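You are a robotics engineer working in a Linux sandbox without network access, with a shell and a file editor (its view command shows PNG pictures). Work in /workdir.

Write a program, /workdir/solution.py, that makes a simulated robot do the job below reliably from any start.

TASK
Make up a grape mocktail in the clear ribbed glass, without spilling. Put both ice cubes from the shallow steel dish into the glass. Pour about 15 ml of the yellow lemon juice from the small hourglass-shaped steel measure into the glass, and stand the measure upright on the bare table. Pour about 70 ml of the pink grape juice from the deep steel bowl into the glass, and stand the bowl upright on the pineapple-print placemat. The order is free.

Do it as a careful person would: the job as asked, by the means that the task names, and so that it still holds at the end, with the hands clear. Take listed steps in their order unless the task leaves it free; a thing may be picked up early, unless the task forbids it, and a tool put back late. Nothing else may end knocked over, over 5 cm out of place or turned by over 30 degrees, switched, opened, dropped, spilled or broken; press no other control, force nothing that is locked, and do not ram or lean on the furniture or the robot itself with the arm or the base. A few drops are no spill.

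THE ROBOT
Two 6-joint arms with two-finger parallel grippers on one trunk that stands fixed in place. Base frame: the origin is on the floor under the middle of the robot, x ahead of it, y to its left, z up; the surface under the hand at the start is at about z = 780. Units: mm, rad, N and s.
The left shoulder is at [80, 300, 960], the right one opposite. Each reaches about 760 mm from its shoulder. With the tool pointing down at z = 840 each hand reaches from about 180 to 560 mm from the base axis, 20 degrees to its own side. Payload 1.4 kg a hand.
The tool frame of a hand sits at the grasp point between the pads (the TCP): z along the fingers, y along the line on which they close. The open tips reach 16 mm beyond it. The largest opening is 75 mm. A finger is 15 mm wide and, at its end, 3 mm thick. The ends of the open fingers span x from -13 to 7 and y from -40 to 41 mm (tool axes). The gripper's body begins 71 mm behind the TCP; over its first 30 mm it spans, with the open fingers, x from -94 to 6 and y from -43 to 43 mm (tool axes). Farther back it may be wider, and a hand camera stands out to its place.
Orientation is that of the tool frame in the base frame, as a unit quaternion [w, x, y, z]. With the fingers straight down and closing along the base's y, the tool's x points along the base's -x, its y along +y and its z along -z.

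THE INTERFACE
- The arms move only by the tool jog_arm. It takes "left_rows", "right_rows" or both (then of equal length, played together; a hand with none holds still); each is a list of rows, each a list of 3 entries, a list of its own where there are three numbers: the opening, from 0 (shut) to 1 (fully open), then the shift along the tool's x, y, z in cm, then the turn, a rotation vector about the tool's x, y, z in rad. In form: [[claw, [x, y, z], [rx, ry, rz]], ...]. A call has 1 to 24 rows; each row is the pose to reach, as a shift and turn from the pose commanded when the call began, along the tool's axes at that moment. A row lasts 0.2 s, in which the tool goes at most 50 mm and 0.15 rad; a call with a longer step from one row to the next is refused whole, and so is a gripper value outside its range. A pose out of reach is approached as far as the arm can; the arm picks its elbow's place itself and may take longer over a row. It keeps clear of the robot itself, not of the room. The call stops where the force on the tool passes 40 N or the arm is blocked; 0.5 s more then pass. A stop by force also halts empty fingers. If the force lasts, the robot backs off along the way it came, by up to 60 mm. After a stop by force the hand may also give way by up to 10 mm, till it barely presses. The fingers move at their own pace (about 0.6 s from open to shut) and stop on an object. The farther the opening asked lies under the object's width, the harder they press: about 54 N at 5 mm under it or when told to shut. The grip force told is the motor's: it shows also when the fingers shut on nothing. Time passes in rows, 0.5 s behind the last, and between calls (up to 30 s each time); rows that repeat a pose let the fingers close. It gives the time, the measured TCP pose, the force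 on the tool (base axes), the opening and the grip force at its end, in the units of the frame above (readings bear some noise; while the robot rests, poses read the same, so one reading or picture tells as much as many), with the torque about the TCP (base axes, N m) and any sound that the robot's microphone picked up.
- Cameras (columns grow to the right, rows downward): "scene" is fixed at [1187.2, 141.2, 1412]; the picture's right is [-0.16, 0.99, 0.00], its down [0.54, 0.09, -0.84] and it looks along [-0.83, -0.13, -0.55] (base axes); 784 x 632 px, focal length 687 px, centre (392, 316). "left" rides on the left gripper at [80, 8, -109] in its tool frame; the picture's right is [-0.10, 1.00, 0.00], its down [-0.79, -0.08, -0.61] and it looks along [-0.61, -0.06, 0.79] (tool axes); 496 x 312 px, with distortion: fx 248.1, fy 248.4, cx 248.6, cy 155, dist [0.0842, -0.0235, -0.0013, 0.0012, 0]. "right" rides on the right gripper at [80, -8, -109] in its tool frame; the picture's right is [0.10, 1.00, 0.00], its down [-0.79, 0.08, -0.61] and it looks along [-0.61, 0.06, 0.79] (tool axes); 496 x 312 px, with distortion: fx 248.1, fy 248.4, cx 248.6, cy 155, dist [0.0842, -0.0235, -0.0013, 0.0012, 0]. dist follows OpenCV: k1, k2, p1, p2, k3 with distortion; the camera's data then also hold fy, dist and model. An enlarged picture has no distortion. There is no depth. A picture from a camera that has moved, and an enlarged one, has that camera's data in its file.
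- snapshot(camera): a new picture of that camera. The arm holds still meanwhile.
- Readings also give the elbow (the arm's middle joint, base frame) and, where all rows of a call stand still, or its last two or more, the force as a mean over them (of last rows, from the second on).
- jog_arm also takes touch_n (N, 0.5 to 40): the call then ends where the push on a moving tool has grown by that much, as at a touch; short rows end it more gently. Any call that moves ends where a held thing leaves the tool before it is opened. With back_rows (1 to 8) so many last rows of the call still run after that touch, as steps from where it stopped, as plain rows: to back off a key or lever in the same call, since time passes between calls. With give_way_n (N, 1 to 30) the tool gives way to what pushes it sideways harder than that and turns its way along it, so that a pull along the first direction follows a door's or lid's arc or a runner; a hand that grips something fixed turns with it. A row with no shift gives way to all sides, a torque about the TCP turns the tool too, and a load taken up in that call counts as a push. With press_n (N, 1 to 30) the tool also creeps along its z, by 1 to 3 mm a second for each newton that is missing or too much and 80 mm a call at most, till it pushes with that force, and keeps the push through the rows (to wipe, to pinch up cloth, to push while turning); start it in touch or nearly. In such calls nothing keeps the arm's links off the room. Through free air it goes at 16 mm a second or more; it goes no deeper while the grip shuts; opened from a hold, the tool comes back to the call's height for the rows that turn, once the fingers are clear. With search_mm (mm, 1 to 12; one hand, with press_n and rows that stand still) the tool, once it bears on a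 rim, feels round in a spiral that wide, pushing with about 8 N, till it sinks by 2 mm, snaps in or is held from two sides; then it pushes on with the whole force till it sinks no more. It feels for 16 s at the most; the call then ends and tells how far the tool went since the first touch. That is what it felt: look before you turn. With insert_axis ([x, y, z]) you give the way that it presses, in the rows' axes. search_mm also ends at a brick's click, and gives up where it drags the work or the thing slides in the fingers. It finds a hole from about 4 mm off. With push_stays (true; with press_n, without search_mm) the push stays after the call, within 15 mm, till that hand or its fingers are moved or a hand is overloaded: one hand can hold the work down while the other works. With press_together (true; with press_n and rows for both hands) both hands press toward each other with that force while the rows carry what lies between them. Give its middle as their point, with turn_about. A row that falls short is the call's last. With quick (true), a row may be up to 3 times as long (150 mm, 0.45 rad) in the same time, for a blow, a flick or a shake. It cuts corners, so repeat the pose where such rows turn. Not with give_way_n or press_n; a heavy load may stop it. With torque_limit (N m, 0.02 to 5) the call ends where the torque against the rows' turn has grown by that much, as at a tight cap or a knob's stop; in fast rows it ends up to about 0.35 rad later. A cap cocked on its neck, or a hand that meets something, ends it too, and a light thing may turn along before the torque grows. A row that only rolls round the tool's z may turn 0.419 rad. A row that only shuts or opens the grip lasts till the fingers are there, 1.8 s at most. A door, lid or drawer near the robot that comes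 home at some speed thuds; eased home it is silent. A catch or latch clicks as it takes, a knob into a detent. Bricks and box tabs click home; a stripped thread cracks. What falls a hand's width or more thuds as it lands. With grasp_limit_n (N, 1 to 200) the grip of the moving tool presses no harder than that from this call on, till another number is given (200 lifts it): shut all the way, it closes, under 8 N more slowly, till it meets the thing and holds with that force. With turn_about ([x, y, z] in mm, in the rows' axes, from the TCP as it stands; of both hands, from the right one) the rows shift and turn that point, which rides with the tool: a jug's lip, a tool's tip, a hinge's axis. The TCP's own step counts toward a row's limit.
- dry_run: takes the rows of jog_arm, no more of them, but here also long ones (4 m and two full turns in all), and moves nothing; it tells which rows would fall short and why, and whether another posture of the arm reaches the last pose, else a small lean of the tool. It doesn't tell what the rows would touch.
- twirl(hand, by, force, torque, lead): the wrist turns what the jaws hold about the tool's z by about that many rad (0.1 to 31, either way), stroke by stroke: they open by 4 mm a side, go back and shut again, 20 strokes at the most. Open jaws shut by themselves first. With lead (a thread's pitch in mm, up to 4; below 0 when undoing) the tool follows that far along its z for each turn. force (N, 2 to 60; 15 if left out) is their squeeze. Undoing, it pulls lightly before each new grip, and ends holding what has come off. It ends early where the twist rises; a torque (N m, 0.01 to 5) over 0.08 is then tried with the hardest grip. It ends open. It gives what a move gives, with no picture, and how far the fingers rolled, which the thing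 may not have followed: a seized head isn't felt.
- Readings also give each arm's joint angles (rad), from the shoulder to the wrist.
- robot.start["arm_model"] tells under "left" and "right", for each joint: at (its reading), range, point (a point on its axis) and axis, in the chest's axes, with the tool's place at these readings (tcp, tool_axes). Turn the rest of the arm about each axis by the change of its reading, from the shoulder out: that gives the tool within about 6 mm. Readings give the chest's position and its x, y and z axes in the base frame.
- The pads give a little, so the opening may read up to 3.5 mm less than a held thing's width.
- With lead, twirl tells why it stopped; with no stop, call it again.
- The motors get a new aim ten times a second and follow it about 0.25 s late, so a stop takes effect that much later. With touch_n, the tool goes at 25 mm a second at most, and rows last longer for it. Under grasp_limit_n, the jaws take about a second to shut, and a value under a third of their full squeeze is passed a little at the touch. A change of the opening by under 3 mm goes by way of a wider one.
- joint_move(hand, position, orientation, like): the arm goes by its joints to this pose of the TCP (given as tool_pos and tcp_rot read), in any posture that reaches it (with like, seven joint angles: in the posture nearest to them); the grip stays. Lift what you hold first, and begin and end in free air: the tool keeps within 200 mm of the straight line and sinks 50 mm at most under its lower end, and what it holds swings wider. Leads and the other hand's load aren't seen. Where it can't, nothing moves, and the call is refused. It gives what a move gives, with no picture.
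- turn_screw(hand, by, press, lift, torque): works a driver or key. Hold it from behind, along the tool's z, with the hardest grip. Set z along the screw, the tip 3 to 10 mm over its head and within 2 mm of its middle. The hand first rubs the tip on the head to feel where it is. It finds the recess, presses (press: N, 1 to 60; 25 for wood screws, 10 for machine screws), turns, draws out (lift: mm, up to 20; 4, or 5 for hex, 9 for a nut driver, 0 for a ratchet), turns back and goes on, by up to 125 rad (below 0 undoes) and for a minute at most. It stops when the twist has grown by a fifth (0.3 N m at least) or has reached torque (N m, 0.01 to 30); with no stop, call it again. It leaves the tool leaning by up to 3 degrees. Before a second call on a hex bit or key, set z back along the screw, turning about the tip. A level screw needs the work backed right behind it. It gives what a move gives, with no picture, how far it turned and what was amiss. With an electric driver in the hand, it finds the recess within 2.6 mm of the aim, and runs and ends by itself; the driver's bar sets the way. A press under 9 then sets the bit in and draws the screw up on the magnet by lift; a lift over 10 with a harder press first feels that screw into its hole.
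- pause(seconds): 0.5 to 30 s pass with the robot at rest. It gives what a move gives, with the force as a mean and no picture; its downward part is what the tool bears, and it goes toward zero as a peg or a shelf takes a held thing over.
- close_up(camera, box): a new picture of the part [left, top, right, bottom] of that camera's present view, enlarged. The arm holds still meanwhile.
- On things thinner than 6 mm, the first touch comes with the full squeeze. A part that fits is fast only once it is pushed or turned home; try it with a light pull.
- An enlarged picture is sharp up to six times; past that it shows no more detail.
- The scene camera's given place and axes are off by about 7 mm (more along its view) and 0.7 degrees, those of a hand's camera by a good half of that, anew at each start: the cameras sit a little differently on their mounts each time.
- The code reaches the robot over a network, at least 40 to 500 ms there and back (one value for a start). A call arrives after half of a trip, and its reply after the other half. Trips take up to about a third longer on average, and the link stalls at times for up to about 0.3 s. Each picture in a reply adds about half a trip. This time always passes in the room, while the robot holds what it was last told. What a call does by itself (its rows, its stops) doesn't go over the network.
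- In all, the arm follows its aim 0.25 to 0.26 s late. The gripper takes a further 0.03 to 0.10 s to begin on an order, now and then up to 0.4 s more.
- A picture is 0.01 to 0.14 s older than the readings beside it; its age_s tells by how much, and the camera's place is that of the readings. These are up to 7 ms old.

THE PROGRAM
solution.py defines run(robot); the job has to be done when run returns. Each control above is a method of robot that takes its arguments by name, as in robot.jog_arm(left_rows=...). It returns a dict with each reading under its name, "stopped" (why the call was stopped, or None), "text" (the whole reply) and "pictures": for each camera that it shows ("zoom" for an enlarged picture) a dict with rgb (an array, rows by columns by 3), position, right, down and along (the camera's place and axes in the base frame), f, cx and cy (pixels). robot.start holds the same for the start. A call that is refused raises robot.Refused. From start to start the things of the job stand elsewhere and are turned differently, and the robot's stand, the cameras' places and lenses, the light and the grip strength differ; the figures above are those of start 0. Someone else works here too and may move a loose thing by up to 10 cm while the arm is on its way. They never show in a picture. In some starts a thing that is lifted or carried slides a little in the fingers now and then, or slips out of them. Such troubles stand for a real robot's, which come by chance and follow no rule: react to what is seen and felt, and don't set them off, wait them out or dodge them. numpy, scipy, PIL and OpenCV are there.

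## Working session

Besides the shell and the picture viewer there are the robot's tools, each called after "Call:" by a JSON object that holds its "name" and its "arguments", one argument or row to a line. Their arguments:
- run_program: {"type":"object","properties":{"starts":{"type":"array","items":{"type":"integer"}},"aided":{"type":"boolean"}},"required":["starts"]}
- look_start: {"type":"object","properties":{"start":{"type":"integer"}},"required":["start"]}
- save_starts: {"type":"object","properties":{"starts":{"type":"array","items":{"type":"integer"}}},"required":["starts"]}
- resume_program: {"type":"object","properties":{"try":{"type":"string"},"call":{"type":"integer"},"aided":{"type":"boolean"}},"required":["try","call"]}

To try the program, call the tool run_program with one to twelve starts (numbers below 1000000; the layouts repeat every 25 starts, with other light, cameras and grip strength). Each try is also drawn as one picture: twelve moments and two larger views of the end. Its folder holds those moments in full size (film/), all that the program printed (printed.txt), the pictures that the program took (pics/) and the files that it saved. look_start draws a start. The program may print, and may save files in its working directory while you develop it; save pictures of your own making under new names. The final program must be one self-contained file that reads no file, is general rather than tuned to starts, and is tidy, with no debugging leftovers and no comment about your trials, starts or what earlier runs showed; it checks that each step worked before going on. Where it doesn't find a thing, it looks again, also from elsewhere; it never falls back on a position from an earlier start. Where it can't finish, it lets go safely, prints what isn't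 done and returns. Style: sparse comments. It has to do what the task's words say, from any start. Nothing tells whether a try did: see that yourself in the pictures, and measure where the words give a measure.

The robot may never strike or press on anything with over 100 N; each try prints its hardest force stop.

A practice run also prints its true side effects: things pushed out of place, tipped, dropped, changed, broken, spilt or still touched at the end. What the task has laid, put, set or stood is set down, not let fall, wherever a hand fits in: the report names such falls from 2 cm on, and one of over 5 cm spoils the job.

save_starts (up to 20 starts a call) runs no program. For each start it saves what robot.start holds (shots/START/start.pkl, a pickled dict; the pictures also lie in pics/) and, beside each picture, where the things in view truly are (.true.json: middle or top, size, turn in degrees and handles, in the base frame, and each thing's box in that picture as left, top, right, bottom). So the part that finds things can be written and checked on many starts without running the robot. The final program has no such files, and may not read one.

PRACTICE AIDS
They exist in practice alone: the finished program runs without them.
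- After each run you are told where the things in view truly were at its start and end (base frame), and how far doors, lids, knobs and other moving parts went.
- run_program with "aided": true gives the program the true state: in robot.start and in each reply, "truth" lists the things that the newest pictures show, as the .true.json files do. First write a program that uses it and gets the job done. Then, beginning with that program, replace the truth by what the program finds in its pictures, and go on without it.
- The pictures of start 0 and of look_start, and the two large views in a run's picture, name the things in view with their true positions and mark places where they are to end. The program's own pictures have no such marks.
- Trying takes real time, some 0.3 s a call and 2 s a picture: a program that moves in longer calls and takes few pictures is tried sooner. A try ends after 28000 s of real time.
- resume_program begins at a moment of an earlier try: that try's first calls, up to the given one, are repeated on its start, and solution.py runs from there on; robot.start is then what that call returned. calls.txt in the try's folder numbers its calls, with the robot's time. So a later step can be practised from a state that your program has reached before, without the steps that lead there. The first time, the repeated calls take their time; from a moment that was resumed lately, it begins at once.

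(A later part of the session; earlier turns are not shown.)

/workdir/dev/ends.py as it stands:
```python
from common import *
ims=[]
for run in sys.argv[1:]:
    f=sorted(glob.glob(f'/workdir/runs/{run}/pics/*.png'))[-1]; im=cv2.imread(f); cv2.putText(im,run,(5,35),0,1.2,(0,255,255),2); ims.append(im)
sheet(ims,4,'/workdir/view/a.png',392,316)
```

Call:
{"name": "run_program", "arguments": {
  "starts": [45,48,49,54,55,56,57,58,59,60,61,62],
  "aided": true
}}

```text
start 45: the program ran to its end; ended at 372 s after 246 calls; force stops 0; side effects: none; picture: runs/028_start45/film.png
truly, at the start (base frame, mm): ice cube middle [389.0, 147.0, 792.0], turned -104.0 degrees; ribbed glass middle [360.0, -141.0, 838.0], turned 117.0 degrees; ice cube middle [458.0, 95.0, 792.0], turned -3.0 degrees; spirit measure middle [453.0, -385.0, 824.0], turned 44.0 degrees; dark wooden table top [720.0, -50.0, 780.0], turned -90.0 degrees; steel bowl middle [710.0, -87.0, 812.0], turned -30.0 degrees; pineapple print placemat middle [698.0, -50.0, 781.0], its own corners [[518.0, 210.0, 781.0], [518.0, -310.0, 781.0], [878.0, -310.0, 781.0], [878.0, 210.0, 781.0]], 100% lying open; black grape middle [560.0, 341.0, 791.0], turned 67.0 degrees; black grape middle [565.0, 314.0, 790.0], turned -174.0 degrees; black grape middle [574.0, 290.0, 791.0], turned -83.0 degrees; ice dish middle [420.0, 120.0, 798.0], turned -90.0 degrees; black grape middle [578.0, 357.0, 790.0], turned 144.0 degrees; black grape middle [606.0, 286.0, 791.0], turned 39.0 degrees; black grape middle [607.0, 319.0, 791.0], turned 119.0 degrees; black grape middle [605.0, 345.0, 790.0], turned -19.0 degrees; grape dish middle [610.0, 325.0, 798.0], turned -90.0 degrees
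truly, at the end (base frame, mm): ribbed glass middle [360.0, -141.0, 838.0], turned 117.0 degrees; spirit measure middle [439.0, -385.0, 824.0], turned 41.0 degrees; dark wooden table top [720.0, -50.0, 780.0], turned -90.0 degrees; steel bowl middle [711.0, -86.0, 812.0], turned -37.0 degrees; pineapple print placemat middle [698.0, -50.0, 781.0], its own corners [[518.0, 210.0, 781.0], [518.0, -310.0, 781.0], [878.0, -310.0, 781.0], [878.0, 210.0, 781.0]], 100% lying open; kitchen scale tare button middle [544.0, 515.0, 799.0], slid to -0.0 (shut 0.0, open 2.0); lemon half middle [575.0, -595.0, 813.0], turned -90.0 degrees; sugar spoon middle [608.0, 438.0, 784.0], turned 2.0 degrees; black grape middle [560.0, 341.0, 791.0], turned 67.0 degrees; black grape middle [578.0, 357.0, 790.0], turned 144.0 degrees; black grape middle [565.0, 314.0, 790.0], turned -174.0 degrees; black grape middle [600.0, 372.0, 790.0], turned 12.0 degrees; kitchen scale middle [630.0, 570.0, 789.0], turned -90.0 degrees; black grape middle [605.0, 345.0, 790.0], turned -19.0 degrees; black grape middle [574.0, 290.0, 791.0], turned -83.0 degrees; lemon half middle [610.0, -665.0, 811.0], turned 10.0 degrees
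truly, parts that move: kitchen scale tare button slides from 0 (shut) to 2 (open) mm: -0 at the start, -0 to -0 on the way, -0 at the end

start 48: the program ran to its end; ended at 387 s after 254 calls; force stops 0; side effects: none; picture: runs/028_start48/film.png
truly, at the start (base frame, mm): ice cube middle [439.0, 297.0, 792.0], turned -104.0 degrees; ribbed glass middle [414.0, 59.0, 838.0], turned 170.0 degrees; ice cube middle [508.0, 245.0, 792.0], turned -3.0 degrees; spirit measure middle [490.0, -173.0, 824.0], turned 54.0 degrees; dark wooden table top [770.0, 100.0, 780.0], turned -90.0 degrees; steel bowl middle [647.0, 47.0, 812.0], turned 46.0 degrees; pineapple print placemat middle [748.0, 100.0, 781.0], its own corners [[568.0, 360.0, 781.0], [568.0, -160.0, 781.0], [928.0, -160.0, 781.0], [928.0, 360.0, 781.0]], 100% lying open; lemon half middle [625.0, -445.0, 813.0], turned -90.0 degrees; left table drawer middle [507.0, 410.0, 679.0], slid to 0.0 (shut 0.0, open 320.0); lemon half middle [660.0, -515.0, 811.0], turned 10.0 degrees; lemon half middle [715.0, -450.0, 814.0], turned -40.0 degrees; ice dish middle [470.0, 270.0, 798.0], turned -90.0 degrees; wooden board middle [680.0, -530.0, 788.0], turned -90.0 degrees; mint sprig middle [614.0, -606.0, 799.0], turned -105.0 degrees; grape dish middle [660.0, 475.0, 798.0], turned -90.0 degrees; mint sprig middle [680.0, -611.0, 799.0], turned -80.0 degrees
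truly, at the end (base frame, mm): ice cube middle [411.0, 54.0, 818.0], turned 155.0 degrees; ribbed glass middle [414.0, 59.0, 838.0], turned 170.0 degrees; ice cube middle [421.0, 63.0, 836.0], turned 49.0 degrees; spirit measure middle [503.0, -185.0, 824.0], turned 48.0 degrees; dark wooden table top [770.0, 100.0, 780.0], turned -90.0 degrees; steel bowl middle [664.0, 47.0, 812.0], turned 43.0 degrees; pineapple print placemat middle [748.0, 100.0, 781.0], its own corners [[568.0, 360.0, 781.0], [568.0, -160.0, 781.0], [928.0, -160.0, 781.0], [928.0, 360.0, 781.0]], 100% lying open; ice dish middle [470.0, 270.0, 798.0], turned -90.0 degrees; lemon half middle [625.0, -445.0, 813.0], turned -90.0 degrees; mint sprig middle [614.0, -606.0, 799.0], turned -105.0 degrees; lemon half middle [660.0, -515.0, 811.0], turned 10.0 degrees; wooden board middle [680.0, -530.0, 788.0], turned -90.0 degrees; mint sprig middle [680.0, -611.0, 799.0], turned -80.0 degrees; lemon half middle [715.0, -450.0, 814.0], turned -40.0 degrees
truly, parts that move: left table drawer slides from 0 (shut) to 320 (open) mm: 0 at the start, 0 to 0 on the way, 0 at the end

start 49: the program ran to its end; ended at 469 s after 287 calls; force stops 0; side effects: none; picture: runs/028_start49/film.png
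truly, at the start (base frame, mm): ice cube middle [389.0, 147.0, 792.0], turned -104.0 degrees; ribbed glass middle [388.0, -106.0, 838.0], turned -98.0 degrees; ice cube middle [458.0, 95.0, 792.0], turned -3.0 degrees; spirit measure middle [397.0, -240.0, 824.0], turned -28.0 degrees; dark wooden table top [720.0, -50.0, 780.0], turned -90.0 degrees; steel bowl middle [692.0, 84.0, 812.0], turned 11.0 degrees; pineapple print placemat middle [698.0, -50.0, 781.0], its own corners [[518.0, 210.0, 781.0], [518.0, -310.0, 781.0], [878.0, -310.0, 781.0], [878.0, 210.0, 781.0]], 100% lying open; black grape middle [560.0, 341.0, 791.0], turned 67.0 degrees; black grape middle [565.0, 314.0, 790.0], turned -174.0 degrees; black grape middle [574.0, 290.0, 791.0], turned -83.0 degrees; ice dish middle [420.0, 120.0, 798.0], turned -90.0 degrees; black grape middle [578.0, 357.0, 790.0], turned 144.0 degrees; black grape middle [606.0, 286.0, 791.0], turned 39.0 degrees; black grape middle [607.0, 319.0, 791.0], turned 119.0 degrees; black grape middle [605.0, 345.0, 790.0], turned -19.0 degrees; grape dish middle [610.0, 325.0, 798.0], turned -90.0 degrees
truly, at the end (base frame, mm): ribbed glass middle [388.0, -106.0, 838.0], turned -98.0 degrees; spirit measure middle [401.0, -240.0, 824.0], turned -44.0 degrees; dark wooden table top [720.0, -50.0, 780.0], turned -90.0 degrees; steel bowl middle [694.0, 84.0, 812.0], turned -2.0 degrees; pineapple print placemat middle [698.0, -50.0, 781.0], its own corners [[518.0, 210.0, 781.0], [518.0, -310.0, 781.0], [878.0, -310.0, 781.0], [878.0, 210.0, 781.0]], 100% lying open; kitchen scale tare button middle [544.0, 515.0, 799.0], slid to -0.0 (shut 0.0, open 2.0); lemon half middle [575.0, -595.0, 813.0], turned -90.0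 degrees; black grape middle [560.0, 341.0, 791.0], turned 67.0 degrees; sugar spoon middle [608.0, 438.0, 784.0], turned 2.0 degrees; black grape middle [578.0, 357.0, 790.0], turned 144.0 degrees; black grape middle [565.0, 314.0, 790.0], turned -174.0 degrees; black grape middle [600.0, 372.0, 790.0], turned 12.0 degrees; black grape middle [605.0, 345.0, 790.0], turned -19.0 degrees; black grape middle [574.0, 290.0, 791.0], turned -83.0 degrees; kitchen scale middle [630.0, 570.0, 789.0], turned -90.0 degrees; grape dish middle [610.0, 325.0, 798.0], turned -90.0 degrees
truly, parts that move: right table drawer slides from 0 (shut) to 320 (open) mm: 0 at the start, 0 to 0 on the way, 0 at the end; kitchen scale tare button slides from 0 (shut) to 2 (open) mm: -0 at the start, -0 to -0 on the way, -0 at the end; blender speed dial turns from 0 (shut) to 120 (open) degrees: 0 at the start, 0 to 0 on the way, 0 at the end
79 !! come_above the left arm was stopped in row 9 (left hand): the held thing left the tool; the commanded pose is now the mea

start 54: the program ran to its end; ended at 410 s after 294 calls; force stops 0; side effects: none; picture: runs/028_start54/film.png
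truly, at the start (base frame, mm): ice cube middle [389.0, 247.0, 792.0], turned -104.0 degrees; ribbed glass middle [428.0, 83.0, 838.0], turned -66.0 degrees; ice cube middle [458.0, 195.0, 792.0], turned -3.0 degrees; spirit measure middle [303.0, -164.0, 824.0], turned -66.0 degrees; dark wooden table top [720.0, 50.0, 780.0], turned -90.0 degrees; steel bowl middle [635.0, 159.0, 812.0], turned -39.0 degrees; pineapple print placemat middle [698.0, 50.0, 781.0], its own corners [[518.0, 310.0, 781.0], [518.0, -210.0, 781.0], [878.0, -210.0, 781.0], [878.0, 310.0, 781.0]], 100% lying open; ice dish middle [420.0, 220.0, 798.0], turned -90.0 degrees; black grape middle [574.0, 390.0, 791.0], turned -83.0 degrees; black grape middle [565.0, 414.0, 790.0], turned -174.0 degrees; black grape middle [560.0, 441.0, 791.0], turned 67.0 degrees; black grape middle [606.0, 386.0, 791.0], turned 39.0 degrees; black grape middle [578.0, 457.0, 790.0], turned 144.0 degrees; black grape middle [607.0, 419.0, 791.0], turned 119.0 degrees; grape dish middle [610.0, 425.0, 798.0], turned -90.0 degrees; black grape middle [605.0, 445.0, 790.0], turned -19.0 degrees
truly, at the end (base frame, mm): ribbed glass middle [428.0, 83.0, 838.0], turned -66.0 degrees; spirit measure middle [347.0, -137.0, 824.0], turned -67.0 degrees; dark wooden table top [720.0, 50.0, 780.0], turned -90.0 degrees; steel bowl middle [637.0, 141.0, 812.0], turned -49.0 degrees; pineapple print placemat middle [698.0, 50.0, 781.0], its own corners [[518.0, 310.0, 781.0], [518.0, -210.0, 781.0], [878.0, -210.0, 781.0], [878.0, 310.0, 781.0]], 100% lying open; lemon half middle [575.0, -495.0, 813.0], turned -90.0 degrees; black grape middle [560.0, 441.0, 791.0], turned 67.0 degrees; black grape middle [565.0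, 414.0, 790.0], turned -174.0 degrees; black grape middle [578.0, 457.0, 790.0], turned 144.0 degrees; black grape middle [574.0, 390.0, 791.0], turned -83.0 degrees; black grape middle [600.0, 472.0, 790.0], turned 12.0 degrees; lemon half middle [610.0, -565.0, 811.0], turned 10.0 degrees; sugar spoon middle [608.0, 538.0, 784.0], turned 2.0 degrees; black grape middle [605.0, 445.0, 790.0], turned -19.0 degrees; mint sprig middle [564.0, -656.0, 799.0], turned -105.0 degrees; ice dish middle [420.0, 220.0, 798.0], turned -90.0 degrees
truly, parts that move: kitchen scale tare button slides from 0 (shut) to 2 (open) mm: -0 at the start, -0 to -0 on the way, -0 at the end
112 !! take_cube an ice cube has been moved
fault shallow
226 !! come_above the left arm was stopped in row 9 (left hand): the held thing left the tool; the commanded pose is now the mea
The bowl has slipped out of the fingers; juice may have been spilt.

start 55: the program ran to its end; ended at 670 s after 358 calls; force stops 0; side effects: none; picture: runs/028_start55/film.png
truly, at the start (base frame, mm): ice cube middle [389.0, 347.0, 792.0], turned -104.0 degrees; ribbed glass middle [358.0, 170.0, 838.0], turned -152.0 degrees; ice cube middle [458.0, 295.0, 792.0], turned -3.0 degrees; spirit measure middle [308.0, -100.0, 824.0], turned 17.0 degrees; dark wooden table top [720.0, 150.0, 780.0], turned -90.0 degrees; steel bowl middle [736.0, 15.0, 812.0], turned -77.0 degrees; pineapple print placemat middle [698.0, 150.0, 781.0], its own corners [[518.0, 410.0, 781.0], [518.0, -110.0, 781.0], [878.0, -110.0, 781.0], [878.0, 410.0, 781.0]], 100% lying open; ice dish middle [420.0, 320.0, 798.0], turned -90.0 degrees; lemon half middle [575.0, -395.0, 813.0], turned -90.0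 degrees; black grape middle [574.0, 490.0, 791.0], turned -83.0 degrees; black grape middle [565.0, 514.0, 790.0], turned -174.0 degrees; black grape middle [606.0, 486.0, 791.0], turned 39.0 degrees; black grape middle [560.0, 541.0, 791.0], turned 67.0 degrees; wooden board middle [630.0, -480.0, 788.0], turned -90.0 degrees; mint sprig middle [564.0, -556.0, 799.0], turned -105.0 degrees; black grape middle [607.0, 519.0, 791.0], turned 119.0 degrees
truly, at the end (base frame, mm): ribbed glass middle [358.0, 170.0, 838.0], turned -152.0 degrees; spirit measure middle [351.0, -85.0, 824.0], turned 23.0 degrees; dark wooden table top [720.0, 150.0, 780.0], turned -90.0 degrees; steel bowl middle [733.0, 14.0, 812.0], turned -83.0 degrees; pineapple print placemat middle [698.0, 150.0, 781.0], its own corners [[518.0, 410.0, 781.0], [518.0, -110.0, 781.0], [878.0, -110.0, 781.0], [878.0, 410.0, 781.0]], 100% lying open; mint sprig middle [564.0, -556.0, 799.0], turned -105.0 degrees; lemon half middle [575.0, -395.0, 813.0], turned -90.0 degrees; lemon half middle [610.0, -465.0, 811.0], turned 10.0 degrees; ice dish middle [420.0, 320.0, 798.0], turned -90.0 degrees; wooden board middle [630.0, -480.0, 788.0], turned -90.0 degrees; mint sprig middle [630.0, -561.0, 799.0], turned -80.0 degrees; lemon half middle [665.0, -400.0, 814.0], turned -40.0 degrees; mint sprig middle [695.0, -541.0, 799.0], turned -55.0 degrees; black grape middle [565.0, 514.0, 790.0], turned -174.0 degrees; black grape middle [574.0, 490.0, 791.0], turned -83.0 degrees; black grape middle [560.0, 541.0, 791.0], turned 67.0 degrees
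truly, parts that move: left table drawer slides from 0 (shut) to 320 (open) mm: 0 at the start, 0 to 0 on the way, 0 at the end
101 !! take_cube an ice cube has been moved
fault shallow
221 !! regard the bowl hangs from the fingertips
253 !! come_above the bowl has slid in the fingers
313 !! pour the juice in the bowl is not seen at the level that should remain

start 56: the program ran to its end; ended at 407 s after 251 calls; force stops 0; side effects: none; picture: runs/028_start56/film.png
truly, at the start (base frame, mm): ice cube middle [339.0, 397.0, 792.0], turned -104.0 degrees; ribbed glass middle [315.0, 188.0, 838.0], turned -45.0 degrees; ice cube middle [408.0, 345.0, 792.0], turned -3.0 degrees; spirit measure middle [239.0, -37.0, 824.0], turned 71.0 degrees; dark wooden table top [670.0, 200.0, 780.0], turned -90.0 degrees; steel bowl middle [684.0, 158.0, 812.0], turned 129.0 degrees; pineapple print placemat middle [648.0, 200.0, 781.0], its own corners [[468.0, 460.0, 781.0], [468.0, -60.0, 781.0], [828.0, -60.0, 781.0], [828.0, 460.0, 781.0]], 100% lying open; ice dish middle [370.0, 370.0, 798.0], turned -90.0 degrees; lemon half middle [525.0, -345.0, 813.0], turned -90.0 degrees; lemon half middle [560.0, -415.0, 811.0], turned 10.0 degrees; lemon half middle [615.0, -350.0, 814.0], turned -40.0 degrees; wooden board middle [580.0, -430.0, 788.0], turned -90.0 degrees; mint sprig middle [514.0, -506.0, 799.0], turned -105.0 degrees; mint sprig middle [580.0, -511.0, 799.0], turned -80.0 degrees; black grape middle [556.0, 536.0, 791.0], turned 39.0 degrees; black grape middle [594.0, 531.0, 791.0], turned -145.0 degrees
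truly, at the end (base frame, mm): ribbed glass middle [315.0, 188.0, 838.0], turned -45.0 degrees; ice cube middle [316.0, 197.0, 836.0], turned -77.0 degrees; spirit measure middle [300.0, -38.0, 824.0], turned 79.0 degrees; dark wooden table top [670.0, 200.0, 780.0], turned -90.0 degrees; steel bowl middle [687.0, 155.0, 812.0], turned 124.0 degrees; pineapple print placemat middle [648.0, 200.0, 781.0], its own corners [[468.0, 460.0, 781.0], [468.0, -60.0, 781.0], [828.0, -60.0, 781.0], [828.0, 460.0, 781.0]], 100% lying open; mint sprig middle [514.0, -506.0, 799.0], turned -105.0 degrees; lemon half middle [525.0, -345.0, 813.0], turned -90.0 degrees; lemon half middle [560.0, -415.0, 811.0], turned 10.0 degrees; ice dish middle [370.0, 370.0, 798.0], turned -90.0 degrees; mint sprig middle [580.0, -511.0, 799.0], turned -80.0 degrees; wooden board middle [580.0, -430.0, 788.0], turned -90.0 degrees; black grape middle [510.0, 591.0, 791.0], turned 67.0 degrees; black grape middle [515.0, 564.0, 790.0], turned -174.0 degrees; black grape middle [524.0, 540.0, 791.0], turned -83.0 degrees; black grape middle [528.0, 607.0, 790.0], turned 144.0 degrees
truly, parts that move: blender speed dial turns from 0 (shut) to 120 (open) degrees: 0 at the start, 0 to 0 on the way, 0 at the end; blender paddle turns from 0 (shut) to 180 (open) degrees: -0 at the start, -0 to -0 on the way, -0 at the end; right table drawer slides from 0 (shut) to 320 (open) mm: 0 at the start, 0 to 0 on the way, 0 at the end
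156 !! come_above the measure has slid in the fingers

start 57: the program ran to its end; ended at 439 s after 265 calls; force stops 0; side effects: none; picture: runs/028_start57/film.png
truly, at the start (base frame, mm): ice cube middle [389.0, 147.0, 792.0], turned -104.0 degrees; ribbed glass middle [409.0, -108.0, 838.0], turned -79.0 degrees; ice cube middle [458.0, 95.0, 792.0], turned -3.0 degrees; spirit measure middle [485.0, -209.0, 824.0], turned 116.0 degrees; dark wooden table top [720.0, -50.0, 780.0], turned -90.0 degrees; steel bowl middle [654.0, -70.0, 812.0], turned 156.0 degrees; pineapple print placemat middle [698.0, -50.0, 781.0], its own corners [[518.0, 210.0, 781.0], [518.0, -310.0, 781.0], [878.0, -310.0, 781.0], [878.0, 210.0, 781.0]], 100% lying open; black grape middle [560.0, 341.0, 791.0], turned 67.0 degrees; black grape middle [565.0, 314.0, 790.0], turned -174.0 degrees; black grape middle [574.0, 290.0, 791.0], turned -83.0 degrees; ice dish middle [420.0, 120.0, 798.0], turned -90.0 degrees; black grape middle [578.0, 357.0, 790.0], turned 144.0 degrees; black grape middle [606.0, 286.0, 791.0], turned 39.0 degrees; black grape middle [607.0, 319.0, 791.0], turned 119.0 degrees; black grape middle [605.0, 345.0, 790.0], turned -19.0 degrees; grape dish middle [610.0, 325.0, 798.0], turned -90.0 degrees
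truly, at the end (base frame, mm): ribbed glass middle [409.0, -108.0, 838.0], turned -79.0 degrees; spirit measure middle [456.0, -192.0, 824.0], turned 119.0 degrees; dark wooden table top [720.0, -50.0, 780.0], turned -90.0 degrees; steel bowl middle [654.0, -69.0, 812.0], turned 151.0 degrees; pineapple print placemat middle [698.0, -50.0, 781.0], its own corners [[518.0, 210.0, 781.0], [518.0, -310.0, 781.0], [878.0, -310.0, 781.0], [878.0, 210.0, 781.0]], 100% lying open; lemon half middle [575.0, -595.0, 813.0], turned -90.0 degrees; lemon half middle [610.0, -665.0, 811.0], turned 10.0 degrees; lemon half middle [665.0, -600.0, 814.0], turned -40.0 degrees; mint sprig middle [564.0, -756.0, 799.0], turned -105.0 degrees; wooden board middle [630.0, -680.0, 788.0], turned -90.0 degrees; ice dish middle [420.0, 121.0, 798.0], turned -90.0 degrees
truly, parts that move: kitchen scale tare button slides from 0 (shut) to 2 (open) mm: -0 at the start, -0 to -0 on the way, -0 at the end; blender speed dial turns from 0 (shut) to 120 (open) degrees: 0 at the start, 0 to 0 on the way, 0 at the end

start 58: the program ran to its end; ended at 362 s after 258 calls; force stops 0; side effects: none; picture: runs/028_start58/film.png
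truly, at the start (base frame, mm): ice cube middle [339.0, 147.0, 792.0], turned -104.0 degrees; ribbed glass middle [396.0, -190.0, 838.0], turned -52.0 degrees; ice cube middle [408.0, 95.0, 792.0], turned -3.0 degrees; spirit measure middle [414.0, -367.0, 824.0], turned -162.0 degrees; dark wooden table top [670.0, -50.0, 780.0], turned -90.0 degrees; steel bowl middle [650.0, 79.0, 812.0], turned 97.0 degrees; pineapple print placemat middle [648.0, -50.0, 781.0], its own corners [[468.0, 210.0, 781.0], [468.0, -310.0, 781.0], [828.0, -310.0, 781.0], [828.0, 210.0, 781.0]], 100% lying open; black grape middle [515.0, 314.0, 790.0], turned -174.0 degrees; black grape middle [510.0, 341.0, 791.0], turned 67.0 degrees; black grape middle [524.0, 290.0, 791.0], turned -83.0 degrees; black grape middle [528.0, 357.0, 790.0], turned 144.0 degrees; black grape middle [556.0, 286.0, 791.0], turned 39.0 degrees; black grape middle [557.0, 319.0, 791.0], turned 119.0 degrees; grape dish middle [560.0, 325.0, 798.0], turned -90.0 degrees; black grape middle [555.0, 345.0, 790.0], turned -19.0 degrees; black grape middle [550.0, 372.0, 790.0], turned 12.0 degrees
truly, at the end (base frame, mm): ribbed glass middle [396.0, -190.0, 838.0], turned -52.0 degrees; spirit measure middle [400.0, -368.0, 824.0], turned -161.0 degrees; dark wooden table top [670.0, -50.0, 780.0], turned -90.0 degrees; steel bowl middle [651.0, 77.0, 812.0], turned 90.0 degrees; pineapple print placemat middle [648.0, -50.0, 781.0], its own corners [[468.0, 210.0, 781.0], [468.0, -310.0, 781.0], [828.0, -310.0, 781.0], [828.0, 210.0, 781.0]], 100% lying open; lemon half middle [525.0, -595.0, 813.0], turned -90.0 degrees; sugar spoon middle [558.0, 438.0, 784.0], turned 2.0 degrees; black grape middle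 [510.0, 341.0, 791.0], turned 67.0 degrees; black grape middle [528.0, 357.0, 790.0], turned 144.0 degrees; black grape middle [550.0, 372.0, 790.0], turned 12.0 degrees; black grape middle [515.0, 314.0, 790.0], turned -174.0 degrees; black grape middle [555.0, 345.0, 790.0], turned -19.0 degrees; black grape middle [524.0, 290.0, 791.0], turned -83.0 degrees; black grape middle [582.0, 367.0, 791.0], turned -5.0 degrees; grape dish middle [560.0, 325.0, 798.0], turned -90.0 degrees; black grape middle [557.0, 319.0, 791.0], turned 119.0 degrees
truly, parts that move: kitchen scale tare button slides from 0 (shut) to 2 (open) mm: -0 at the start, -0 to -0 on the way, -0 at the end

start 59: the program ran to its end; ended at 486 s after 286 calls; force stops 0; side effects: none; picture: runs/028_start59/film.png
truly, at the start (base frame, mm): ice cube middle [389.0, 147.0, 792.0], turned -104.0 degrees; ribbed glass middle [388.0, -141.0, 838.0], turned -57.0 degrees; ice cube middle [458.0, 95.0, 792.0], turned -3.0 degrees; spirit measure middle [516.0, -348.0, 824.0], turned 2.0 degrees; dark wooden table top [720.0, -50.0, 780.0], turned -90.0 degrees; steel bowl middle [647.0, 38.0, 812.0], turned 38.0 degrees; pineapple print placemat middle [698.0, -50.0, 781.0], its own corners [[518.0, 210.0, 781.0], [518.0, -310.0, 781.0], [878.0, -310.0, 781.0], [878.0, 210.0, 781.0]], 100% lying open; black grape middle [560.0, 341.0, 791.0], turned 67.0 degrees; black grape middle [565.0, 314.0, 790.0], turned -174.0 degrees; black grape middle [574.0, 290.0, 791.0], turned -83.0 degrees; ice dish middle [420.0, 120.0, 798.0], turned -90.0 degrees; black grape middle [578.0, 357.0, 790.0], turned 144.0 degrees; black grape middle [606.0, 286.0, 791.0], turned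 39.0 degrees; black grape middle [607.0, 319.0, 791.0], turned 119.0 degrees; black grape middle [605.0, 345.0, 790.0], turned -19.0 degrees; grape dish middle [610.0, 325.0, 798.0], turned -90.0 degrees
truly, at the end (base frame, mm): ribbed glass middle [388.0, -141.0, 838.0], turned -57.0 degrees; ice cube middle [393.0, -133.0, 836.0], turned -133.0 degrees; spirit measure middle [455.0, -365.0, 824.0], turned -12.0 degrees; dark wooden table top [720.0, -50.0, 780.0], turned -90.0 degrees; steel bowl middle [647.0, 40.0, 812.0], turned 29.0 degrees; pineapple print placemat middle [698.0, -50.0, 781.0], its own corners [[518.0, 210.0, 781.0], [518.0, -310.0, 781.0], [878.0, -310.0, 781.0], [878.0, 210.0, 781.0]], 100% lying open; lemon half middle [575.0, -595.0, 813.0], turned -90.0 degrees; black grape middle [560.0, 341.0, 791.0], turned 67.0 degrees; sugar spoon middle [608.0, 438.0, 784.0], turned 2.0 degrees; black grape middle [578.0, 357.0, 790.0], turned 144.0 degrees; black grape middle [565.0, 314.0, 790.0], turned -174.0 degrees; black grape middle [600.0, 372.0, 790.0], turned 12.0 degrees; black grape middle [605.0, 345.0, 790.0], turned -19.0 degrees; kitchen scale middle [630.0, 570.0, 789.0], turned -90.0 degrees; black grape middle [574.0, 290.0, 791.0], turned -83.0 degrees; grape dish middle [610.0, 325.0, 798.0], turned -90.0 degrees
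truly, parts that move: kitchen scale tare button slides from 0 (shut) to 2 (open) mm: -0 at the start, -0 to -0 on the way, -0 at the end
76 !! take_cube an ice cube has been moved

start 60: the program ran to its end; ended at 382 s after 253 calls; force stops 0; side effects: none; picture: runs/028_start60/film.png
truly, at the start (base frame, mm): ice cube middle [389.0, 147.0, 792.0], turned -104.0 degrees; ribbed glass middle [374.0, -122.0, 838.0], turned -9.0 degrees; ice cube middle [458.0, 95.0, 792.0], turned -3.0 degrees; spirit measure middle [379.0, -274.0, 824.0], turned -12.0 degrees; dark wooden table top [720.0, -50.0, 780.0], turned -90.0 degrees; steel bowl middle [728.0, -177.0, 812.0], turned 170.0 degrees; pineapple print placemat middle [698.0, -50.0, 781.0], its own corners [[518.0, 210.0, 781.0], [518.0, -310.0, 781.0], [878.0, -310.0, 781.0], [878.0, 210.0, 781.0]], 100% lying open; black grape middle [560.0, 341.0, 791.0], turned 67.0 degrees; black grape middle [565.0, 314.0, 790.0], turned -174.0 degrees; black grape middle [574.0, 290.0, 791.0], turned -83.0 degrees; ice dish middle [420.0, 120.0, 798.0], turned -90.0 degrees; black grape middle [578.0, 357.0, 790.0], turned 144.0 degrees; black grape middle [606.0, 286.0, 791.0], turned 39.0 degrees; black grape middle [607.0, 319.0, 791.0], turned 119.0 degrees; black grape middle [605.0, 345.0, 790.0], turned -19.0 degrees; grape dish middle [610.0, 325.0, 798.0], turned -90.0 degrees
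truly, at the end (base frame, mm): ribbed glass middle [374.0, -122.0, 838.0], turned -9.0 degrees; spirit measure middle [379.0, -274.0, 824.0], turned -9.0 degrees; dark wooden table top [720.0, -50.0, 780.0], turned -90.0 degrees; steel bowl middle [728.0, -175.0, 812.0], turned 170.0 degrees; pineapple print placemat middle [698.0, -50.0, 781.0], its own corners [[518.0, 210.0, 781.0], [518.0, -310.0, 781.0], [878.0, -310.0, 781.0], [878.0, 210.0, 781.0]], 100% lying open; lemon half middle [575.0, -595.0, 813.0], turned -90.0 degrees; black grape middle [560.0, 341.0, 791.0], turned 67.0 degrees; black grape middle [578.0, 357.0, 790.0], turned 144.0 degrees; black grape middle [565.0, 314.0, 790.0], turned -174.0 degrees; black grape middle [600.0, 372.0, 790.0], turned 12.0 degrees; lemon half middle [610.0, -665.0, 811.0], turned 10.0 degrees; black grape middle [605.0, 345.0, 790.0], turned -19.0 degrees; black grape middle [574.0, 290.0, 791.0], turned -83.0 degrees; grape dish middle [610.0, 325.0, 798.0], turned -90.0 degrees; black grape middle [632.0, 367.0, 791.0], turned -5.0 degrees; black grape middle [607.0, 319.0, 791.0], turned 119.0 degrees
truly, parts that move: right table drawer slides from 0 (shut) to 320 (open) mm: 0 at the start, 0 to 0 on the way, 0 at the end; kitchen scale tare button slides from 0 (shut) to 2 (open) mm: -0 at the start, -0 to -0 on the way, -0 at the end; blender speed dial turns from 0 (shut) to 120 (open) degrees: 0 at the start, 0 to 0 on the way, 0 at the end

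start 61: the program ran to its end; ended at 432 s after 274 calls; force stops 0; side effects: none; picture: runs/028_start61/film.png
truly, at the start (base frame, mm): ice cube middle [339.0, 197.0, 792.0], turned -104.0 degrees; ribbed glass middle [401.0, -112.0, 838.0], turned -57.0 degrees; ice cube middle [408.0, 145.0, 792.0], turned -3.0 degrees; spirit measure middle [419.0, -298.0, 824.0], turned 6.0 degrees; dark wooden table top [670.0, 0.0, 780.0], turned -90.0 degrees; steel bowl middle [765.0, 78.0, 812.0], turned -87.0 degrees; pineapple print placemat middle [648.0, 0.0, 781.0], its own corners [[468.0, 260.0, 781.0], [468.0, -260.0, 781.0], [828.0, -260.0, 781.0], [828.0, 260.0, 781.0]], 100% lying open; ice dish middle [370.0, 170.0, 798.0], turned -90.0 degrees; black grape middle [524.0, 340.0, 791.0], turned -83.0 degrees; black grape middle [515.0, 364.0, 790.0], turned -174.0 degrees; black grape middle [510.0, 391.0, 791.0], turned 67.0 degrees; black grape middle [556.0, 336.0, 791.0], turned 39.0 degrees; black grape middle [528.0, 407.0, 790.0], turned 144.0 degrees; black grape middle [557.0, 369.0, 791.0], turned 119.0 degrees; grape dish middle [560.0, 375.0, 798.0], turned -90.0 degrees; black grape middle [555.0, 395.0, 790.0], turned -19.0 degrees
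truly, at the end (base frame, mm): ribbed glass middle [377.0, -51.0, 838.0], turned -58.0 degrees; spirit measure middle [405.0, -313.0, 824.0], turned -1.0 degrees; dark wooden table top [670.0, 0.0, 780.0], turned -90.0 degrees; steel bowl middle [736.0, 76.0, 812.0], turned -72.0 degrees; pineapple print placemat middle [648.0, 0.0, 781.0], its own corners [[468.0, 260.0, 781.0], [468.0, -260.0, 781.0], [828.0, -260.0, 781.0], [828.0, 260.0, 781.0]], 100% lying open; kitchen scale tare button middle [494.0, 565.0, 799.0], slid to -0.0 (shut 0.0, open 2.0); lemon half middle [525.0, -545.0, 813.0], turned -90.0 degrees; black grape middle [510.0, 391.0, 791.0], turned 67.0 degrees; black grape middle [528.0, 407.0, 790.0], turned 144.0 degrees; sugar spoon middle [558.0, 488.0, 784.0], turned 2.0 degrees; black grape middle [515.0, 364.0, 790.0], turned -174.0 degrees; black grape middle [550.0, 422.0, 790.0], turned 12.0 degrees; black grape middle [524.0, 340.0, 791.0], turned -83.0 degrees; black grape middle [555.0, 395.0, 790.0], turned -19.0 degrees; lemon half middle [560.0, -615.0, 811.0], turned 10.0 degrees; grape dish middle [560.0, 375.0, 798.0], turned -90.0 degrees
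truly, parts that move: kitchen scale tare button slides from 0 (shut) to 2 (open) mm: -0 at the start, -0 to -0 on the way, -0 at the end; blender speed dial turns from 0 (shut) to 120 (open) degrees: 0 at the start, 0 to 0 on the way, 0 at the end; blender paddle turns from 0 (shut) to 180 (open) degrees: -0 at the start, -0 to -0 on the way, -0 at the end

start 62: the program ran to its end; ended at 363 s after 265 calls; force stops 0; side effects: none; picture: runs/028_start62/film.png
truly, at the start (base frame, mm): ice cube middle [389.0, 147.0, 792.0], turned -104.0 degrees; ribbed glass middle [400.0, -41.0, 838.0], turned 125.0 degrees; ice cube middle [458.0, 95.0, 792.0], turned -3.0 degrees; spirit measure middle [479.0, -172.0, 824.0], turned -126.0 degrees; dark wooden table top [720.0, -50.0, 780.0], turned -90.0 degrees; steel bowl middle [684.0, -154.0, 812.0], turned 110.0 degrees; pineapple print placemat middle [698.0, -50.0, 781.0], its own corners [[518.0, 210.0, 781.0], [518.0, -310.0, 781.0], [878.0, -310.0, 781.0], [878.0, 210.0, 781.0]], 100% lying open; black grape middle [560.0, 341.0, 791.0], turned 67.0 degrees; black grape middle [565.0, 314.0, 790.0], turned -174.0 degrees; black grape middle [574.0, 290.0, 791.0], turned -83.0 degrees; ice dish middle [420.0, 120.0, 798.0], turned -90.0 degrees; black grape middle [578.0, 357.0, 790.0], turned 144.0 degrees; black grape middle [606.0, 286.0, 791.0], turned 39.0 degrees; black grape middle [607.0, 319.0, 791.0], turned 119.0 degrees; black grape middle [605.0, 345.0, 790.0], turned -19.0 degrees; grape dish middle [610.0, 325.0, 798.0], turned -90.0 degrees
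truly, at the end (base frame, mm): ribbed glass middle [400.0, -41.0, 838.0], turned 125.0 degrees; ice cube middle [392.0, -36.0, 838.0], turned -30.0 degrees; spirit measure middle [460.0, -168.0, 824.0], turned -114.0 degrees; dark wooden table top [720.0, -50.0, 780.0], turned -90.0 degrees; steel bowl middle [685.0, -153.0, 812.0], turned 101.0 degrees; pineapple print placemat middle [698.0, -50.0, 781.0], its own corners [[518.0, 210.0, 781.0], [518.0, -310.0, 781.0], [878.0, -310.0, 781.0], [878.0, 210.0, 781.0]], 100% lying open; lemon half middle [575.0, -595.0, 813.0], turned -90.0 degrees; lemon half middle [610.0, -665.0, 811.0], turned 10.0 degrees; grape dish middle [610.0, 325.0, 798.0], turned -90.0 degrees; black grape middle [607.0, 319.0, 791.0], turned 119.0 degrees; black grape middle [630.0, 331.0, 791.0], turned -44.0 degrees; lemon half middle [665.0, -600.0, 814.0], turned -40.0 degrees; black grape middle [651.0, 348.0, 790.0], turned -170.0 degrees; mint sprig middle [564.0, -756.0, 799.0], turned -105.0 degrees; black grape middle [636.0, 303.0, 790.0], turned -62.0 degrees; wooden board middle [630.0, -680.0, 788.0], turned -90.0 degrees
truly, parts that move: kitchen scale tare button slides from 0 (shut) to 2 (open) mm: -0 at the start, -0 to -0 on the way, -0 at the end
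```

```bash
cd /workdir && ls && ls runs 2>/dev/null | tail -30; ls src; wc -l src/*.py; cat dev/lg.sh; cat dev/sum.py | head -60
```

```text
build.sh
dev
exp
pics
runs
shots
solution.py
src
src_017
src_019
src_024
start0
view
024_start37
024_start38
024_start39
024_start40
025_start30
026_start30
027_start42
027_start43
027_start44
027_start45
027_start46
027_start47
027_start48
027_start49
027_start50
027_start51
027_start52
027_start53
028_start45
028_start48
028_start49
028_start54
028_start55
028_start56
028_start57
028_start58
028_start59
028_start60
028_start61
028_start62
00_base.py
05_things.py
10_kin.py
20_view.py
30_find.py
40_plan.py
50_arm.py
60_body.py
70_scout.py
80_job.py
  108 src/00_base.py
  115 src/05_things.py
  135 src/10_kin.py
  243 src/20_view.py
  180 src/30_find.py
  210 src/40_plan.py
  113 src/50_arm.py
  189 src/60_body.py
  127 src/70_scout.py
  358 src/80_job.py
 1778 total
#!/bin/bash
# lg.sh run from to
awk -v a=$2 -v b=$3 '$1>=a && $1<=b' /workdir/runs/$1/log.txt | grep -v "  fit [gimb]" | grep -v " locate " | sed 's/\.0\([],]\)/\1/g; s/  */ /g' | cut -c1-${4:-190}
import re,sys
for run in sys.argv[1:]:
    L=open(f'/workdir/runs/{run}/log.txt').read().splitlines(); o=run+' '
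    for l in L:
        m=re.search(r"HELD.*tilt ([\d.]+) true (.*) change.*opening ([\d.]+)",l)
        if m and float(m[1])>42:
            t=re.search(r"\], (\d+)\)",m[2]); o+=f" {m[1]}/{t[1] if t else '?'}({m[3]})"
        if '== pour' in l: o+=' |'+l.split()[-1][0]
        if 'shore' in l: o+=' s'+l.split()[-1]
        if '!!' in l: o+=' !!'+l.split()[0]
        if ' search ' in l and int(l.split()[0])>62 and '!!' not in l: o+=' S'+l.split()[0]+l.split()[-1][0]
    print(o)
```

```bash
cd /workdir && export OMP_NUM_THREADS=1; R=$(ls runs | grep ^028); python dev/sum.py $R; python dev/amounts.py $R; python dev/ends.py $R
```

```text
028_start45  |m 57.2/57(22.9) s0.11 s0.89 |b 56.4/56(5.3) s0.18 s0.63
028_start48  |m 57.0/57(22.8) s0.26 s0.93 |b 56.8/57(5.8) s0.30 s0.66
028_start49  !!79 |m 56.5/57(22.3) s0.09 s0.78 |b 56.7/56(6.1) s0.05 s0.57
028_start54  !!112 |m 56.3/57(22.8) s0.15 s0.86 |b !!226 S231b |b 56.3/56(5.9) s0.23 s0.58
028_start55  !!101 |m 55.3/57(22.3) s0.36 s0.80 |b !!221 |b !!253 |b 56.0/56(5.3) s0.47 s0.43 s0.56 s0.48 s0.28 s0.31 !!313 |b 55.8/56(4.8) s0.23 s0.67
028_start56  S63b |m !!156 |m 54.4/57(22.4) s0.15 s0.60 |b 56.3/56(6.1) s0.06 s0.72
028_start57  |m 56.2/57(24.1) s0.12 s0.88 |b 55.7/55(5.8) s0.08 s0.79
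028_start58  |m 56.8/56(23.1) s0.04 s0.31 s0.24 s0.75 |b 56.2/56(6.0) s-0.01 s0.71
028_start59  !!76 |m 56.7/57(23.0) s0.19 s0.87 |b 56.6/57(6.3) s0.12 s0.69
028_start60  |m 57.1/57(23.1) s-0.10 s0.00 s0.15 s0.52 |b 56.7/56(5.7) s0.00 s0.94
028_start61  S65d S69m S74b |m 56.2/57(22.0) s0.40 s0.81 |b 55.7/56(6.3) s0.23 s0.84
028_start62  |m 56.5/57(23.2) s0.07 s0.94 |b 59.3/59(5.2) s0.07 s0.54
028_start45 | measure 8.2->25.2 = 15.2 ml | bowl 46.5->58.0 = 75.2 ml
028_start48 | measure 8.5->27.5 = 16.4 ml | bowl 46.8->58.4 = 75.7 ml
028_start49 | measure 8.0->25.5 = 15.6 ml | bowl 46.8->58.2 = 74.9 ml
028_start54 | measure 7.8->25.8 = 16.1 ml | bowl 46.5->58.4 = 77.4 ml
028_start55 | measure 8.4->25.2 = 15.0 ml | bowl 46.8->58.8 = 77.9 ml
028_start56 | measure 8.8->27.1 = 15.8 ml | bowl 46.8->58.5 = 76.4 ml
028_start57 | measure 8.5->26.5 = 15.7 ml | bowl 46.8->58.2 = 74.9 ml
028_start58 | measure 14.5->28.0 = 10.5 ml | bowl 47.0->58.5 = 74.7 ml
028_start59 | measure 8.2->26.0 = 15.7 ml | bowl 46.8->59.5 = 82.0 ml
028_start60 | measure 8.2->27.2 = 16.5 ml | bowl 47.0->58.4 = 74.0 ml
028_start61 | measure 8.1->26.5 = 16.1 ml | bowl 46.8->58.5 = 76.4 ml
028_start62 | measure 8.5->26.0 = 15.4 ml | bowl 46.8->60.2 = 86.0 ml
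```

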